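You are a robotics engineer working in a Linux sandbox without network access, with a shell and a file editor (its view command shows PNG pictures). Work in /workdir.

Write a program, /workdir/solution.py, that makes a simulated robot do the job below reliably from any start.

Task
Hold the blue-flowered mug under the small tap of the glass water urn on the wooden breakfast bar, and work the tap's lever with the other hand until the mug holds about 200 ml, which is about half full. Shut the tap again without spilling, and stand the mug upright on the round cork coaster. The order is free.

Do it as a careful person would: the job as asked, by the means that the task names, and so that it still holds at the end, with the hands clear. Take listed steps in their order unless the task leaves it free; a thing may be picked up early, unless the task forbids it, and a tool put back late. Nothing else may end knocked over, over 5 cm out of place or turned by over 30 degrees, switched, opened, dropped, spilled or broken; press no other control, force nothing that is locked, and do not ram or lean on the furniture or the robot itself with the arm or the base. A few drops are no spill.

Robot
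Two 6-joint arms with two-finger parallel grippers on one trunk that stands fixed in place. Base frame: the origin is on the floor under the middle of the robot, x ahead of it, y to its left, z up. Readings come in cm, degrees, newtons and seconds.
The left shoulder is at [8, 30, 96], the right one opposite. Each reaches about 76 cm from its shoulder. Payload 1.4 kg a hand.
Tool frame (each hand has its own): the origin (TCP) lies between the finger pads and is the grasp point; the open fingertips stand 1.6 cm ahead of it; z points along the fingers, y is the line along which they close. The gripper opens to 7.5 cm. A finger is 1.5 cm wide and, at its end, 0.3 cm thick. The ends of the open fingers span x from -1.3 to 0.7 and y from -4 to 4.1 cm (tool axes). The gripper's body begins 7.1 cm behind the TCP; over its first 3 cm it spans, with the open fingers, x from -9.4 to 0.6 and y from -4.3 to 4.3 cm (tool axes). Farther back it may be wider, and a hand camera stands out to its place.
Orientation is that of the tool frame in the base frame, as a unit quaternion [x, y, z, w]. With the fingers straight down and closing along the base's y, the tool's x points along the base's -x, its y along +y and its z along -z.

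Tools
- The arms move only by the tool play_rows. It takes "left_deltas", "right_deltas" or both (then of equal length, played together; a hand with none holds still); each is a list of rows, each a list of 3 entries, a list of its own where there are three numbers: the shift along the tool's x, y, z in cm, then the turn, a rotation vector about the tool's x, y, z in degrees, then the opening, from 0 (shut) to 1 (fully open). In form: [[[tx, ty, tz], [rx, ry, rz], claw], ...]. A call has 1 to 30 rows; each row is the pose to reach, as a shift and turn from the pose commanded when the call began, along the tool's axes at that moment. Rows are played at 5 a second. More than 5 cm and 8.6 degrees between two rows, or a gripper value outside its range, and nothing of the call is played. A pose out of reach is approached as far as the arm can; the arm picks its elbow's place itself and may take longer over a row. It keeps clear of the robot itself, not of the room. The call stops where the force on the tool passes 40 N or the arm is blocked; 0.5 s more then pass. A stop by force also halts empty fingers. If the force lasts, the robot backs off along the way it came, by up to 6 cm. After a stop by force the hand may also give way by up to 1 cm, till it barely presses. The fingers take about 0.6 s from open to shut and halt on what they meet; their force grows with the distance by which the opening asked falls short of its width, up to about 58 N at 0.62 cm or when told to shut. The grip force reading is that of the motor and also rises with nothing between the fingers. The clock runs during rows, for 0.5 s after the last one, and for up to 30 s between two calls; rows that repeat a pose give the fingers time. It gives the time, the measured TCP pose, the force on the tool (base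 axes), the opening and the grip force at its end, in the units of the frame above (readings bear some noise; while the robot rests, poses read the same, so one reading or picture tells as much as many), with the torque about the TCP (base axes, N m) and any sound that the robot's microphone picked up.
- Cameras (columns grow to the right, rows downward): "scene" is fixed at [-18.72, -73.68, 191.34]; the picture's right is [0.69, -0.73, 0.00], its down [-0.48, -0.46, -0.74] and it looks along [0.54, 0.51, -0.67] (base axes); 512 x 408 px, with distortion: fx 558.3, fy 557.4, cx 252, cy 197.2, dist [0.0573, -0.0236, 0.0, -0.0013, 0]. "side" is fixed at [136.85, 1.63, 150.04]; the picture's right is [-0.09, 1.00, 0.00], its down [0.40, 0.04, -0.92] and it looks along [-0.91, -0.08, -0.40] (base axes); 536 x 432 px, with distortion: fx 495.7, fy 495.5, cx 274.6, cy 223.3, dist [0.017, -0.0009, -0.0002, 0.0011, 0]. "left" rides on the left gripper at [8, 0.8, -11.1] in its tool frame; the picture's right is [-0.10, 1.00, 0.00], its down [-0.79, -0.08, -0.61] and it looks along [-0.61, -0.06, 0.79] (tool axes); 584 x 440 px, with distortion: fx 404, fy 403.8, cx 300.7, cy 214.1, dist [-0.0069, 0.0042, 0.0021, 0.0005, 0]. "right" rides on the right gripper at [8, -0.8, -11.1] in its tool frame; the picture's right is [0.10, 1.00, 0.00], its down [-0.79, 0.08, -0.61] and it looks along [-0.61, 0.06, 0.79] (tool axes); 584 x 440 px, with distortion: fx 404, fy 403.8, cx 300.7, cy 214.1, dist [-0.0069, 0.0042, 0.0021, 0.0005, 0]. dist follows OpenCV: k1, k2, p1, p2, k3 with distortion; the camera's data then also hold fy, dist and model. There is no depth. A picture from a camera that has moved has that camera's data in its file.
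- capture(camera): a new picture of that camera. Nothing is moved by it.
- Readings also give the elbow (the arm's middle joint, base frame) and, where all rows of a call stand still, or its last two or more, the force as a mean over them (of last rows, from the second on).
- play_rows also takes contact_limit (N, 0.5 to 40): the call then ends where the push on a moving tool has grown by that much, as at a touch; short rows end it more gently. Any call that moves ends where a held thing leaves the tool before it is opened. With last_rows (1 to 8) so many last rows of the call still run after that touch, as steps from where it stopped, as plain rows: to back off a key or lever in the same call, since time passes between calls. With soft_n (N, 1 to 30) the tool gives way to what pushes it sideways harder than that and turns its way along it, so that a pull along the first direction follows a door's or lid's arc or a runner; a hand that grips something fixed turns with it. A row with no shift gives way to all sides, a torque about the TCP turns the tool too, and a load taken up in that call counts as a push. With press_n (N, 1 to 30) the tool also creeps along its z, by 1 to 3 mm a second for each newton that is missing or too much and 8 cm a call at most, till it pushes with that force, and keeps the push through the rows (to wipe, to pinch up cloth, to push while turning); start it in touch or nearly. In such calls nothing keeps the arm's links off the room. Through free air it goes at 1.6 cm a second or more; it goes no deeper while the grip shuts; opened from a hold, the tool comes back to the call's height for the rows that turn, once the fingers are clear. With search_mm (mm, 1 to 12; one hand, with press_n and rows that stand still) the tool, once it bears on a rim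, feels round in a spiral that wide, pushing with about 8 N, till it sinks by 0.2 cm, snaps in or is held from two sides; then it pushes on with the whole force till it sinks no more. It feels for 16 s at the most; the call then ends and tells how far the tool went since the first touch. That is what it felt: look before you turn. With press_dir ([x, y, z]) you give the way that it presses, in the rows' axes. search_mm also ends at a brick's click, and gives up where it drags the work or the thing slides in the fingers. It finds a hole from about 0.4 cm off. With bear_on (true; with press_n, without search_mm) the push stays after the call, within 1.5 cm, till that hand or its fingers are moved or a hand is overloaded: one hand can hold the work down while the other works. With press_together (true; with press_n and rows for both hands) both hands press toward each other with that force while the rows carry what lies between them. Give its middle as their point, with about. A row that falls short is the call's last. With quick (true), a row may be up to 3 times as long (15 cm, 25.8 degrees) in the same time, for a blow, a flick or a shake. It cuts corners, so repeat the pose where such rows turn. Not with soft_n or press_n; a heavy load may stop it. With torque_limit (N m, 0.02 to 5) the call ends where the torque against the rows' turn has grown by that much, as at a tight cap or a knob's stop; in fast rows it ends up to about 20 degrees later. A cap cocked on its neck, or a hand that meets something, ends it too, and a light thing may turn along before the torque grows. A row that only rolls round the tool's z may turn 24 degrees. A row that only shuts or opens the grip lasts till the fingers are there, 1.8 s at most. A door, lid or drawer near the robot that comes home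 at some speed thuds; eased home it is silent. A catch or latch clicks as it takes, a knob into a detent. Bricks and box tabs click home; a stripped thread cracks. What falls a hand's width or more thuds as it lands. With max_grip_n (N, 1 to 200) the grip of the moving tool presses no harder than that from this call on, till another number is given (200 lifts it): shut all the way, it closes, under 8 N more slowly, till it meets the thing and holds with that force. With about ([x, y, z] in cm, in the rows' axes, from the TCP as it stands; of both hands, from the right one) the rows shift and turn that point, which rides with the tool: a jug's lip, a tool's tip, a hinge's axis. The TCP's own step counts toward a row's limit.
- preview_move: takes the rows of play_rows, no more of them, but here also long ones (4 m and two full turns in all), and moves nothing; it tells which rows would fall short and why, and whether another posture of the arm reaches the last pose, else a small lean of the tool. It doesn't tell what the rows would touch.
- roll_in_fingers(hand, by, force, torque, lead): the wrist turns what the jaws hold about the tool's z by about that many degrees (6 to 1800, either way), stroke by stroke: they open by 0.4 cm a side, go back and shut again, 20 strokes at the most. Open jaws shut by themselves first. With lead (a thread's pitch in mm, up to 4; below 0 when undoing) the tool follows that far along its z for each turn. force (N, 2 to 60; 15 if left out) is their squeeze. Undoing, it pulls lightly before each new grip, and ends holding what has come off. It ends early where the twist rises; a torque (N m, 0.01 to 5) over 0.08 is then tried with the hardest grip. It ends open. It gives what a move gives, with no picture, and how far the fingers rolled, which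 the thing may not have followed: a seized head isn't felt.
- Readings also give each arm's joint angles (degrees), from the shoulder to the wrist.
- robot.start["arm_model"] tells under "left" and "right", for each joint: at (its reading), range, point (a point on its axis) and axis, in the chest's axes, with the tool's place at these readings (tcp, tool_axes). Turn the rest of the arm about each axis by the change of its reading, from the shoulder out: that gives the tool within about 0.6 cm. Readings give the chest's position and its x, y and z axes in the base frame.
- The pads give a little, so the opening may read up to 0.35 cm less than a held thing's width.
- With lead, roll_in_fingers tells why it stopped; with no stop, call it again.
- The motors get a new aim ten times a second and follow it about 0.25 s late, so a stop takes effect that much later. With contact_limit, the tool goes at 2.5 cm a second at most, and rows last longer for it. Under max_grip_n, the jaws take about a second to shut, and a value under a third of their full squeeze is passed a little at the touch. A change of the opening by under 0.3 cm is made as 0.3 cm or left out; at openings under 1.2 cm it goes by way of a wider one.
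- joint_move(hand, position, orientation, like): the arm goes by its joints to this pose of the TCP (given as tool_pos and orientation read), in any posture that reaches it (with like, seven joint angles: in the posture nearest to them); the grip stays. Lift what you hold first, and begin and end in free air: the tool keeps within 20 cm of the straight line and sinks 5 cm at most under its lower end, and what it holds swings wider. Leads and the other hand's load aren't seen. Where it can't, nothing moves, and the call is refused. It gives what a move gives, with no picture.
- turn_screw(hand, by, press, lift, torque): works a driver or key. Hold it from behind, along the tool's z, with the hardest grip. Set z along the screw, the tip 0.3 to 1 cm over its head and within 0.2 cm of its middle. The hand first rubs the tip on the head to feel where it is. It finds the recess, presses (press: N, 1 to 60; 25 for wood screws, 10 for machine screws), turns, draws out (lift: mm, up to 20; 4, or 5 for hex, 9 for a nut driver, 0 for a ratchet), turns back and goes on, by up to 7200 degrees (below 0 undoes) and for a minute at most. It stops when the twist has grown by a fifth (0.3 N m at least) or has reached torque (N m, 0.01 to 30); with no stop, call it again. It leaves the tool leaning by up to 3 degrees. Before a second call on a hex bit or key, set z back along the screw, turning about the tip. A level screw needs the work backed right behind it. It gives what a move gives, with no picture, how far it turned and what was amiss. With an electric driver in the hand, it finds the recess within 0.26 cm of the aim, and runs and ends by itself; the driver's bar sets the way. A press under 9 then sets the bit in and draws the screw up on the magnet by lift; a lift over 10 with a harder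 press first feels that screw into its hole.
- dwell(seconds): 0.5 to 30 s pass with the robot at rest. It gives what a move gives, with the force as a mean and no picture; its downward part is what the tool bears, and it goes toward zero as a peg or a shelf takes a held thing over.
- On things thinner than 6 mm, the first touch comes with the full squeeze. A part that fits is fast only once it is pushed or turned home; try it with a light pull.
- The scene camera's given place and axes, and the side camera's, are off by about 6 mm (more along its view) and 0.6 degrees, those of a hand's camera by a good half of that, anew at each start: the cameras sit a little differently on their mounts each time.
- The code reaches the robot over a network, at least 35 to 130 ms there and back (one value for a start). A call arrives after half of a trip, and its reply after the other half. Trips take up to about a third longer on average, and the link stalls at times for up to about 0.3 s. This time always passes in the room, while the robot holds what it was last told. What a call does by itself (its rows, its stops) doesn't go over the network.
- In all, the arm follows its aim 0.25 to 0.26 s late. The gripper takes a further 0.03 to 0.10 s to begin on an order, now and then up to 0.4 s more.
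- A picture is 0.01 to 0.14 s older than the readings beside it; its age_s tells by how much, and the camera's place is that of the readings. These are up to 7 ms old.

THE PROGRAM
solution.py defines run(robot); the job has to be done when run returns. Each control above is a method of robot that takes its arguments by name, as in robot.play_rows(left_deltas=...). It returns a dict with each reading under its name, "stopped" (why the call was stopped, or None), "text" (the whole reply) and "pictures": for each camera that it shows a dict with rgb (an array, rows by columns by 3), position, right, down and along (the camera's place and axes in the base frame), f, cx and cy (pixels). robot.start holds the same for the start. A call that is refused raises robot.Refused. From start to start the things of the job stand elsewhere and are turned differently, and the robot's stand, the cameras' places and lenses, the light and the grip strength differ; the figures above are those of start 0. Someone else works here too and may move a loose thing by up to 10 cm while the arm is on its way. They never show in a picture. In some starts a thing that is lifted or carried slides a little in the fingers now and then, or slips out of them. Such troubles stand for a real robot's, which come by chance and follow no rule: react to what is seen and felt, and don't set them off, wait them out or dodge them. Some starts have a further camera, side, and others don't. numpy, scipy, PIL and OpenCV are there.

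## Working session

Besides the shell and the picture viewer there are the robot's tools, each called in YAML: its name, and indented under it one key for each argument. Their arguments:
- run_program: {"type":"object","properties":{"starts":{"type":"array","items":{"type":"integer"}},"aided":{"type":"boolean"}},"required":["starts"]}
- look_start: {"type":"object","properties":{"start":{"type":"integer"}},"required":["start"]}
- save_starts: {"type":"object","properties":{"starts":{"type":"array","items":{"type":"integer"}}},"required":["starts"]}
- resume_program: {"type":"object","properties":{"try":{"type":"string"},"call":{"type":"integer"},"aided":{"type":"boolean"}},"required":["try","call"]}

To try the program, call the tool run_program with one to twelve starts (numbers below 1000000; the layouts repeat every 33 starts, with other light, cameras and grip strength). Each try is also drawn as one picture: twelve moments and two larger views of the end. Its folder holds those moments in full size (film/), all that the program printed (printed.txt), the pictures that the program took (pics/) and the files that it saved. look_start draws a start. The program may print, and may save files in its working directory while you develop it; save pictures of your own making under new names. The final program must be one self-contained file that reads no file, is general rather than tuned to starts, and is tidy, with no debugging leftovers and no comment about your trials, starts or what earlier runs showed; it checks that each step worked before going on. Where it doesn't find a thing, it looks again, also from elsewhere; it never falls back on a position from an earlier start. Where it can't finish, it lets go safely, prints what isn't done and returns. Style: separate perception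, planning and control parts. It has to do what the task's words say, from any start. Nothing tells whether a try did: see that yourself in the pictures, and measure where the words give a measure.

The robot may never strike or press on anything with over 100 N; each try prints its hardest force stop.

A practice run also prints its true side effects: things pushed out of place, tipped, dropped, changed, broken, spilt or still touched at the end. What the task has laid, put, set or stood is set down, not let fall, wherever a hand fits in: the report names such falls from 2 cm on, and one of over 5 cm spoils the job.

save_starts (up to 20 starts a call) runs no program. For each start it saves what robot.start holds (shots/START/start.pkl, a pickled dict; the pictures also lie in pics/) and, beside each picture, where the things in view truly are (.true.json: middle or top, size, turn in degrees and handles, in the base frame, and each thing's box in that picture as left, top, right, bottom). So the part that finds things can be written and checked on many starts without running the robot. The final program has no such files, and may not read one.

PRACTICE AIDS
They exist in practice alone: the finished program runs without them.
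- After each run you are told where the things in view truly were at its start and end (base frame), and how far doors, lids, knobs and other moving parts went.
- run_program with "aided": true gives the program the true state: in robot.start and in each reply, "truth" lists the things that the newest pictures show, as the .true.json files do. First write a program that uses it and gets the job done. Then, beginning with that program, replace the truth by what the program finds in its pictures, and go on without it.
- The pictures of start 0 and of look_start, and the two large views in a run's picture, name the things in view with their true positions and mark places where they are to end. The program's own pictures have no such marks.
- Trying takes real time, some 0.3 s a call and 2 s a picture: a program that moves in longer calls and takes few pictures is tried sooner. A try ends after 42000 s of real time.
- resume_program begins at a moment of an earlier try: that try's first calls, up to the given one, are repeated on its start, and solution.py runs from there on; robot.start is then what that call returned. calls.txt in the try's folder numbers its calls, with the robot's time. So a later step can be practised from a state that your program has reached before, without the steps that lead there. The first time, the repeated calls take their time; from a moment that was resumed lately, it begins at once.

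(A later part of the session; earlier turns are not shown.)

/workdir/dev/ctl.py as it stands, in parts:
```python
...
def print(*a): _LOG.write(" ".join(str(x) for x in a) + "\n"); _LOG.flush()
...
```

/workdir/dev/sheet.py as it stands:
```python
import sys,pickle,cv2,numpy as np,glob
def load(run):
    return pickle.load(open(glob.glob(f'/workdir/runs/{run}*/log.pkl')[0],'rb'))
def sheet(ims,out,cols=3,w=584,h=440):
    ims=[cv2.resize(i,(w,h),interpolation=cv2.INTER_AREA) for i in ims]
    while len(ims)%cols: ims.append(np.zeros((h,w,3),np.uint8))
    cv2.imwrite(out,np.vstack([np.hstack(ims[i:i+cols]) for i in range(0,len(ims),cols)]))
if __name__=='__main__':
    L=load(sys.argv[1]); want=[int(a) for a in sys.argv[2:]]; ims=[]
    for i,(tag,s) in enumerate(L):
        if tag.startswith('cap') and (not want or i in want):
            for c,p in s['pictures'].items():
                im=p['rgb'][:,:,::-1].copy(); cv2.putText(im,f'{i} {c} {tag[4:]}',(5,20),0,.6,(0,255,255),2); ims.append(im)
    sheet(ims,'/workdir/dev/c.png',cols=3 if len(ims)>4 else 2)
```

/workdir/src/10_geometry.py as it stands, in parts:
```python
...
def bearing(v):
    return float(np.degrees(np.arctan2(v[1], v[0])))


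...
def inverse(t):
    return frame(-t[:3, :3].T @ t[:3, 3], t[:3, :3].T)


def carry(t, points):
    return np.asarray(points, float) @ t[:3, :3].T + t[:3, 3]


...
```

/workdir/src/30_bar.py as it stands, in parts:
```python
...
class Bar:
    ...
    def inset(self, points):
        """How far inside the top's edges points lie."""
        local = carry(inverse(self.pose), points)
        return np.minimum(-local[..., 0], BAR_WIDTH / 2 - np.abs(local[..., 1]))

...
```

View /workdir/start0/pics/000_scene.png

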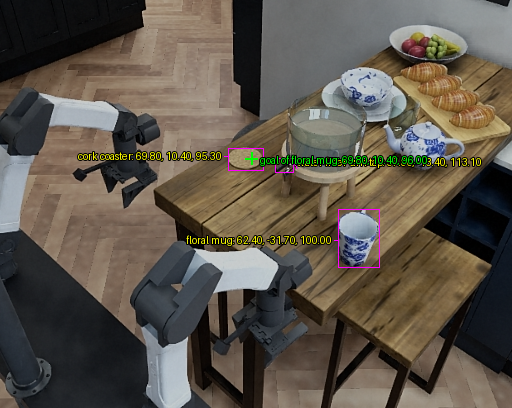

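View /workdir/start0/pics/000_side.png

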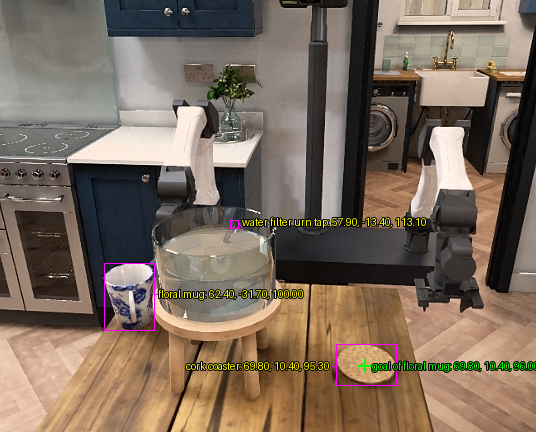

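```bash
cd /workdir && cat > dev/t40.py <<'E'
exec(open('/workdir/dev/lib.py').read())
S=pickle.load(open('/workdir/dev/scenes.pkl','rb')); LY=pickle.load(open('/workdir/dev/layouts.pkl','rb'))
k=next(iter(LY)); print(type(LY[k]), LY[k] if not isinstance(LY[k],dict) else {a:str(b)[:100] for a,b in LY[k].items()})
for k in sorted(S):
    name,bp,u,c,m=S[k]; bar=Bar(bp); iu=inverse(u)
    print(f"{k:2d} urn {u[:2,3]} {bearing(u[:3,0])%360:4.0f} ins {bar.inset(u[:3,3]):4.1f} | mug {m[:2,3]} {bearing(m[:3,0]):5.0f} uf {carry(iu,m[:3,3])[:2]} ins {bar.inset(m[:3,3]):4.1f}| co {c[:2]} uf {carry(iu,c)[:2]} ins {bar.inset(c):4.1f}")
print(sorted(set(range(33))-set(S)), sorted(set(range(33))-set(LY)))
E
python3 dev/t40.py; cat dev/e5a.py dev/e5.py dev/e6.py
```

```text
<class 'tuple'> (array([ 60.55, -32.45, 100.  ]), 22.0, array([[ -1. ,  -0. ,   0. ,  59.5],
       [  0. ,  -1. ,   0. , -13.4],
       [  0. ,   0. ,   1. ,  95. ],
       [  0. ,   0. ,   0. ,   1. ]]), array([69.8, 10.4, 95.3]))
 0 urn [ 60.72 -12.69]  180 ins 15.0 | mug [ 62.04 -31.38]    22 uf [-1.27 18.7 ] ins  4.8| co [70.26 11.41] uf [ -9.6  -24.07] ins  8.4
 1 urn [62.29  1.  ]  180 ins 17.5 | mug [ 50.63 -20.96]    46 uf [11.82 21.87] ins  5.8| co [50.3  13.76] uf [ 11.9  -12.85] ins  5.5
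 2 urn [55.56 -9.26]  181 ins 10.6 | mug [ 60.49 -30.13]   134 uf [-4.67 20.93] ins  7.2| co [59.66  8.42] uf [ -4.32 -17.63] ins 10.2
 3 urn [64.68  1.43]  180 ins 15.5 | mug [ 59.74 -24.39]   158 uf [ 5.05 25.8 ] ins  7.3| co [63.99 20.07] uf [  0.61 -18.64] ins  4.2
 4 urn [59.44 11.9 ]  179 ins 15.5 | mug [ 62.32 -14.74]  -142 uf [-3.29 26.59] ins  7.9| co [49.02 24.1 ] uf [ 10.61 -12.04] ins  5.1
 5 urn [51.62  0.79]  180 ins  6.3 | mug [ 60.36 -19.41]    94 uf [-8.76 20.19] ins  8.1| co [56.1  21.53] uf [ -4.47 -20.74] ins  7.0
 6 urn [ 63.64 -10.63]  180 ins 15.2 | mug [ 65.  -27.2]  -168 uf [-1.34 16.58] ins  6.0| co [73.71 14.65] uf [-10.1  -25.26] ins  8.1
 7 urn [68.59 -3.95]  180 ins 19.3 | mug [ 66.17 -23.01]   160 uf [ 2.49 19.05] ins  9.2| co [66.64 14.78] uf [  1.88 -18.74] ins  9.0
 8 urn [61.78 -8.77]  136 ins 15.6 | mug [ 55.65 -31.43]   -32 uf [-11.46  20.5 ] ins  3.9| co [75.39 12.91] uf [  5.42 -25.01] ins  6.8
 9 urn [63.71 -3.66]  179 ins 19.2 | mug [ 57.92 -21.35]   -48 uf [ 5.55 17.77] ins 10.7| co [63.25 14.43] uf [  0.71 -18.09] ins  9.5
10 urn [59.81 16.81]  179 ins 14.8 | mug [69.66 -1.94]    22 uf [-10.07  18.64] ins  4.8| co [68.77 35.28] uf [ -8.75 -18.57] ins 14.0
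11 urn [67.09 -3.41]  181 ins 18.9 | mug [ 57.61 -22.45]   -70 uf [ 9.72 18.92] ins  9.2| co [73.15 18.85] uf [ -6.33 -22.18] ins  5.5
12 urn [ 56.18 -19.19]  180 ins 12.2 | mug [ 64.72 -40.55]   -28 uf [-8.4  21.41] ins  6.1| co [63.48 -1.58] uf [ -7.4  -17.56] ins 10.9
13 urn [63.97  1.62]  179 ins 15.6 | mug [ 61.94 -18.29]   148 uf [ 1.61 19.95] ins  4.5| co [54.62 11.09] uf [ 9.55 -9.28] ins  6.1
14 urn [51.61  1.03]  181 ins  6.8 | mug [ 62.83 -20.51]  -176 uf [-10.92  21.7 ] ins  6.5| co [53.43 23.87] uf [ -2.14 -22.81] ins  5.0
16 urn [49.65  1.53]  180 ins  5.3 | mug [ 49.88 -14.7 ]    -4 uf [-0.32 16.23] ins  5.5| co [53.61 20.1 ] uf [ -3.86 -18.59] ins  9.0
17 urn [60.24 -3.37]  180 ins 15.3 | mug [ 49.99 -23.19]     8 uf [10.32 19.79] ins  4.1| co [49.95 13.86] uf [ 10.23 -17.27] ins  5.0
18 urn [59.63 -1.3 ]  135 ins  9.0 | mug [ 51.42 -26.82]    -2 uf [-12.03  23.95] ins  4.4| co [70.41 17.32] uf [  5.36 -20.83] ins  3.8
19 urn [54.58 -9.23]  136 ins 15.5 | mug [ 38.16 -18.05]   -40 uf [ 5.54 17.79] ins  6.3| co [68.71 12.27] uf [  4.98 -25.25] ins  6.7
23 urn [52.67 -8.8 ]  178 ins  9.9 | mug [ 62.79 -27.63]   -78 uf [-10.63  18.54] ins  9.9| co [53.06 11.63] uf [  0.17 -20.43] ins  6.8
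27 urn [57.55 -7.17]  137 ins  6.9 | mug [ 52.7 -32.1]   120 uf [-13.54  21.49] ins  7.6| co [70.09  7.91] uf [  1.18 -19.57] ins  5.5
29 urn [57.86 -8.92]  180 ins  5.1 | mug [ 61.03 -27.9 ]  -108 uf [-3.31 18.95] ins  8.2| co [69.38 10.06] uf [-11.38 -19.07] ins  8.7
30 urn [58.44 -7.33]  179 ins 15.6 | mug [ 52.58 -28.92]   180 uf [ 5.48 21.7 ] ins  3.3| co [59.35 13.22] uf [ -0.55 -20.56] ins 10.5
31 urn [60.24 -1.52]  181 ins 14.8 | mug [ 69.39 -29.96]   -80 uf [-8.63 28.61] ins  7.0| co [49.52 12.96] uf [ 10.45 -14.68] ins  4.1
[15, 20, 21, 22, 24, 25, 26, 28, 32] []
def mugT(h, tag, cam='scene'):
    h.look(cam); t = h.robot.truth['floral mug']; note(tag, 'mug', mug_axis(t), t['yaw'], 'tilt', t['tilt'], t['foot_top_z'], {k: v for k, v in t.items() if k not in ('name','centre','size','yaw','tilt','foot_top_z','box')}); m = mug_axis(t); m[2] = 95 + DZ; return m, t['yaw']
DZ = -0.4
def back(P, cm=8): return P @ frame((0, 0, -cm))
def pinch(m, hd, pitch, sg):
    out = level(hd + 90 * sg); lean = Rotation.from_rotvec(level(hd) * -5 * sg, degrees=True).as_matrix()
    return frame(m + 3.75 * out + 9.0 * UP + 0.6 * level(hd), lean @ hand_axes(hd, pitch))
def handle(m, yaw, pitch): return frame(m + 6.3 * level(yaw) + 6.8 * UP, hand_axes(yaw + 180, pitch))
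def first_part(robot, h):
    rig = h.rig
    survey(h)
    U = truth_urn(robot.truth); m, yaw = mugT(h, 'start')
    h.claw = {'left': 1.0, 'right': 4.2 / 7.5}
    hd = bearing(m - (8, -30, 0)) + 15; sg = -1 if abs(wrap(yaw - (hd - 90))) > 70 else 1
    G = pinch(m, hd, 50, sg); note('slack', rig.arms['right'].slack(rig.arms['right'].joints(G)))
    jgo(h, 'right', shifted(back(G, 4), 5 * UP)); h.look('right'); h.robot.dwell(seconds=2); m, yaw = mugT(h, 'before'); G = pinch(m, hd, 50, sg)
    h.straight('right', [shifted(back(G, 1), 3.5 * UP)]); h.settle('right', shifted(back(G, 1), 3.5 * UP)); h.look('right')
    h.straight('right', [G], cm=0.6); h.settle('right', G); show(h, 'right', 'at rim'); h.look('right'); mugT(h, 'at rim')
    h.fingers('right', 0); show(h, 'right', 'shut'); h.look('right'); mugT(h, 'shut')
    h.straight('right', [shifted(G, 2.0 * UP)], cm=0.5); show(h, 'right', 'lifted'); h.look('right'); mugT(h, 'lifted')
    S = carry(U, (10, 0, DZ)); rot = float(np.clip(wrap(bearing((8, 30, 0) - S) - 15 - yaw), -10, 50))
    M = frame(S, turn(2, rot)) @ frame(-m); G2 = M @ G; note('slack', rig.arms['right'].slack(rig.arms['right'].joints(G2)))
    mid = carry(U, (10, 12, DZ))
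    h.straight('right', [shifted(frame(mid, turn(2, rot / 2)) @ frame(-m) @ G, 2 * UP), shifted(G2, 2 * UP)], cm=1.0); show(h, 'right', 'carried'); h.look('right'); mugT(h, 'carried')
    for k in range(6):
        h.straight('right', [shifted(G2, (1.5 - 0.5 * k) * UP)], cm=0.25); show(h, 'right', f'down {k}'); mugT(h, 'down')
    h.fingers('right', 4.2); mugT(h, 'open')
    h.straight('right', [shifted(back(h.pose('right'), 1), 4.5 * UP)], cm=0.7); h.straight('right', [shifted(back(h.pose('right'), 8), (0, -6, 0))]); h.look('right')
    m, yaw = mugT(h, 'staged')
    H = handle(m, yaw, 55); note('slack', rig.arms['left'].slack(rig.arms['left'].joints(H)))
    h.claw['left'] = 4 / 7.5
    jgo(h, 'left', back(H, 8)); h.look('left'); h.straight('left', [back(H, 4)]); h.settle('left', back(H, 4)); h.look('left')
    h.straight('left', [H], cm=0.6); h.settle('left', H); show(h, 'left', 'at handle'); h.look('left'); mugT(h, 'at handle')
    h.fingers('left', 0); show(h, 'left', 'shut'); h.look('left'); h.look('right'); mugT(h, 'shut')
    h.straight('left', [shifted(H, 2.0 * UP)], cm=0.4); show(h, 'left', 'lifted'); h.look('left'); h.look('right'); mugT(h, 'lifted')
    h.robot.dwell(seconds=5); mugT(h, 'waited')
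    return U, m, yaw, H
def run(robot):
    robot = Rec(robot); h = Hands(robot, Rig(robot.start)); rig = h.rig
    try:
        first_part(robot, h)
    finally:
        robot.save()
def run(robot):
    robot, h = resumed(robot); rig = h.rig
    try:
        U = truth_urn(robot.truth); m, yaw = mugT(h, 'staged')
        H = handle(m, yaw, 55); note('slack', rig.arms['left'].slack(rig.arms['left'].joints(H)))
        h.straight('left', [back(H, 4)]); h.settle('left', back(H, 4)); h.look('left')
        h.straight('left', [H], cm=0.6); h.settle('left', H); show(h, 'left', 'at handle'); h.look('left'); mugT(h, 'at handle')
        h.fingers('left', 0); show(h, 'left', 'shut'); h.look('left'); h.look('right'); mugT(h, 'shut')
        H2 = shifted(H, carry(U, (3.0, 0, 1.8 + DZ)) - m)
        h.straight('left', [shifted(H, 1.8 * UP), H2], cm=0.4); h.settle('left', H2); show(h, 'left', 'lifted'); h.look('left'); h.look('right'); mugT(h, 'lifted')
        robot.dwell(seconds=10); mugT(h, 'waited')
    finally:
        robot.save()
```

```bash
cd /workdir && ls runs runs/012_start3 runs/012_start3/film; cat runs/012_start3/printed.txt | head -40; head -c 3500 runs/012_start3/out.txt; cat dev/sheet.py
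```

```text
runs:
003_start0
004_start0
004_start24
004_start31
005_start33
005_start34
005_start35
005_start36
005_start37
005_start38
005_start39
005_start40
005_start41
005_start42
005_start43
005_start44
006_start45
006_start46
006_start47
006_start49
006_start50
006_start51
006_start52
006_start56
006_start60
006_start62
006_start63
006_start64
007_start36
008_start3
009_start3
010_start3
011_start3
012_start3
013_start3

runs/012_start3:
calls.txt
film
film.png
log.pkl
out.txt
pics
printed.txt
solution.py

runs/012_start3/film:
00_93s.png
01_111s.png
02_125s.png
03_140s.png
04_159s.png
05_177s.png
06_187s.png
07_214s.png
08_239s.png
09_267s.png
10_298s.png
11_328s.png
left slack 18.09066928606513
#1 [105.8] turned left p=[ 57.51   6.09 103.95] hd=-57.8 dq=[ 0.3  -0.46 -0.9  -2.3  -1.27 -0.14] F=[-13.5, 2.8, -8.2] T=[0.12, -0.05, 0.04] gap=0.62 g=50.7 []
12.900029043594273 -4.195988342892107 [ 57.26  -3.28 113.89]
weigh [  1.81   2.99   2.31   2.83 103.6 ] updown [-0.68  4.   -1.16  2.85 -0.27] rep [-0.89 -0.01 -0.02 -1.55  0.36]
#14 [124.7] shut right p=[ 61.18   1.   113.32] hd=-0.2 dq=[-0.08  2.28 -1.43 -1.12  0.73  0.03] F=[-7.1, -4.8, 0.7] T=[0.21, -0.17, 0.18] gap=0.78 g=50.3 []
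   # 15 lever -0.0 mug [ 61.59   1.42 102.7 ] yaw 123.0 tilt 1 {} []
#16 [126.5] open right p=[ 61.58  -0.83 113.41] hd=28.7 dq=[-0.12  0.46 -0.24 -0.22  1.44 -0.82] F=[5.1, 3.3, 2.1] T=[-0.02, 0.18, -0.22] gap=0.78 g=49.9 []
   # 17 lever 28.2 mug [ 61.59   1.42 102.6 ] yaw 123.0 tilt 1 {} []
#18 [128.4] closed right p=[ 61.     1.05 113.39] hd=-0.7 dq=[ 0.51  1.96 -2.77  0.98 -2.31  0.03] F=[-4.0, -7.7, -2.5] T=[0.24, -0.18, 0.54] gap=0.78 g=50.4 []
   # 19 lever -0.0 mug [ 61.59   1.42 102.6 ] yaw 123.0 tilt 1 {} []
#20 [129.9] released right p=[ 60.93   0.4  113.56] hd=-2.9 dq=[ 0.48  1.42 -0.95 -1.26 -0.13 -0.06] F=[-5.1, -5.8, -2.9] T=[0.06, -0.1, 0.13] gap=2.97 g=0.1 []
#21 [132.5] left left p=[ 57.9    6.69 103.71] hd=-56.8 dq=[-0.26 -0.98 -0.34 -2.68 -1.8  -0.02] F=[1.2, 0.6, -1.4] T=[0.15, 0.07, 0.12] gap=0.62 g=50.2 []
weigh [  2.92   3.3    2.46   2.12 103.55] updown [ 0.12  2.88 -0.93  5.75 -0.42] rep [ 0.09  0.14 -0.01  0.05 -0.05]
weigh [  2.51   2.92   2.51   3.05 103.08] updown [-0.04  4.26 -1.27  5.6  -0.56] rep [-0.3   1.1  -0.69 -1.9   0.06]
   # 32 lever -0.0 mug [ 61.06   1.2  102.  ] yaw 122.0 tilt 0 {} []
#42 [168.1] shut right p=[ 61.42   1.13 113.07] hd=-0.1 dq=[ 0.07  1.62 -1.43 -0.67  0.79 -0.11] F=[0.0, -0.7, 0.8] T=[0.05, -0.07, 0.19] gap=0.78 g=50.2 []
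   # 43 lever -0.0 mug [ 61.69   1.62 102.1 ] yaw 123.0 tilt 0 {} []
#44 [170.0] open right p=[ 61.88  -0.71 113.13] hd=28.9 dq=[-0.04 -0.18 -0.14  0.59  1.17 -0.47] F=[6.7, 4.2, 1.6] T=[0.02, 0.09, -0.17] gap=0.78 g=49.9 []
   # 45 lever 28.5 mug [ 61.59   1.62 102.1 ] yaw 123.0 tilt 0 {} []
#46 [171.8] closed right p=[ 61.32   1.1  113.07] hd=-0.4 dq=[ 0.78  1.3  -2.3   1.07 -2.84 -0.04] F=[-7.9, -9.9, -8.3] T=[0.19, -0.4, 0.51] gap=0.78 g=50.1 []
   # 47 lever -0.0 mug [ 61.69   1.62 102.1 ] yaw 123.0 tilt 0 {} []
#48 [173.3] released right p=[ 61.22   0.45 113.17] hd=-2.9 dq=[ 0.62  1.34 -2.23  0.78 -0.26  0.32] F=[-2.2, -5.0, -3.8] T=[0.08, -0.1, 0.11] gap=2.97 g=0.1 []
#49 [175.9] left left p=[ 57.84   6.78 103.25] hd=-56.9 dq=[-0.31 -0.96 -0.83 -2.33 -1.78 -0.02] F=[1.0, -0.3, -2.0] T=[0.14, 0.02, 0.08] gap=0.62 g=50.4 []
weigh [  2.89   2.82   2.68   2.3  103.41] updown [-0.26  3.81 -1.41  5.7  -0.35] rep [-0.1   1.21 -0.15  0.5  -0.19]
weigh [  2.77   5.33   1.89   2.05 102.81] updown [ 0.13  4.3  -1.18  7.2  -0.66] rep [ 0.1   1.06 -0.05  2.4  -0.24]
   # 60 lever -0.0 mug [ 61.26   1.2  101.9 ] yaw 122.0 tilt 0 {} []
#71 [212.4] shut right p=[ 61.35   1.17 112.91] hd=-0.0 dq=[ 0.56  1.2  -1.51 -0.82  0.56 -0.22] F=[3.9, 1.6, 1.6] T=[0.1, -0.05, 0.29] gap=0.78 g=49.5 []
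   # 72 lever -0.0 mug [ 61.79   1.62 102.1 ] yaw 123.0 tilt 0 {} []
#73 [214.2] open right p=[ 61.85  -0.68 112.97] hd=29.2 dq=[ 0.04 -0.13 -0.56  0.94  0.73 -0.6 ] F=[7.6, 5.1, 2.7] T=[-0.01, 0.08, -0.2] gap=0.78 g=49.9 []
   # 74 lever 28.8 mug [ 61.79   1.62 102.  ] yaw 123.0 tilt 0 {} []
#75 [216.1] closed right p=[ 61.29   1.1  112.92] hd=-0.6 dq=[ 0.73  1.16 -import sys,pickle,cv2,numpy as np,glob
def load(run):
    return pickle.load(open(glob.glob(f'/workdir/runs/{run}*/log.pkl')[0],'rb'))
def sheet(ims,out,cols=3,w=584,h=440):
    ims=[cv2.resize(i,(w,h),interpolation=cv2.INTER_AREA) for i in ims]
    while len(ims)%cols: ims.append(np.zeros((h,w,3),np.uint8))
    cv2.imwrite(out,np.vstack([np.hstack(ims[i:i+cols]) for i in range(0,len(ims),cols)]))
if __name__=='__main__':
    L=load(sys.argv[1]); want=[int(a) for a in sys.argv[2:]]; ims=[]
    for i,(tag,s) in enumerate(L):
        if tag.startswith('cap') and (not want or i in want):
            for c,p in s['pictures'].items():
                im=p['rgb'][:,:,::-1].copy(); cv2.putText(im,f'{i} {c} {tag[4:]}',(5,20),0,.6,(0,255,255),2); ims.append(im)
    sheet(ims,'/workdir/dev/c.png',cols=3 if len(ims)>4 else 2)
```

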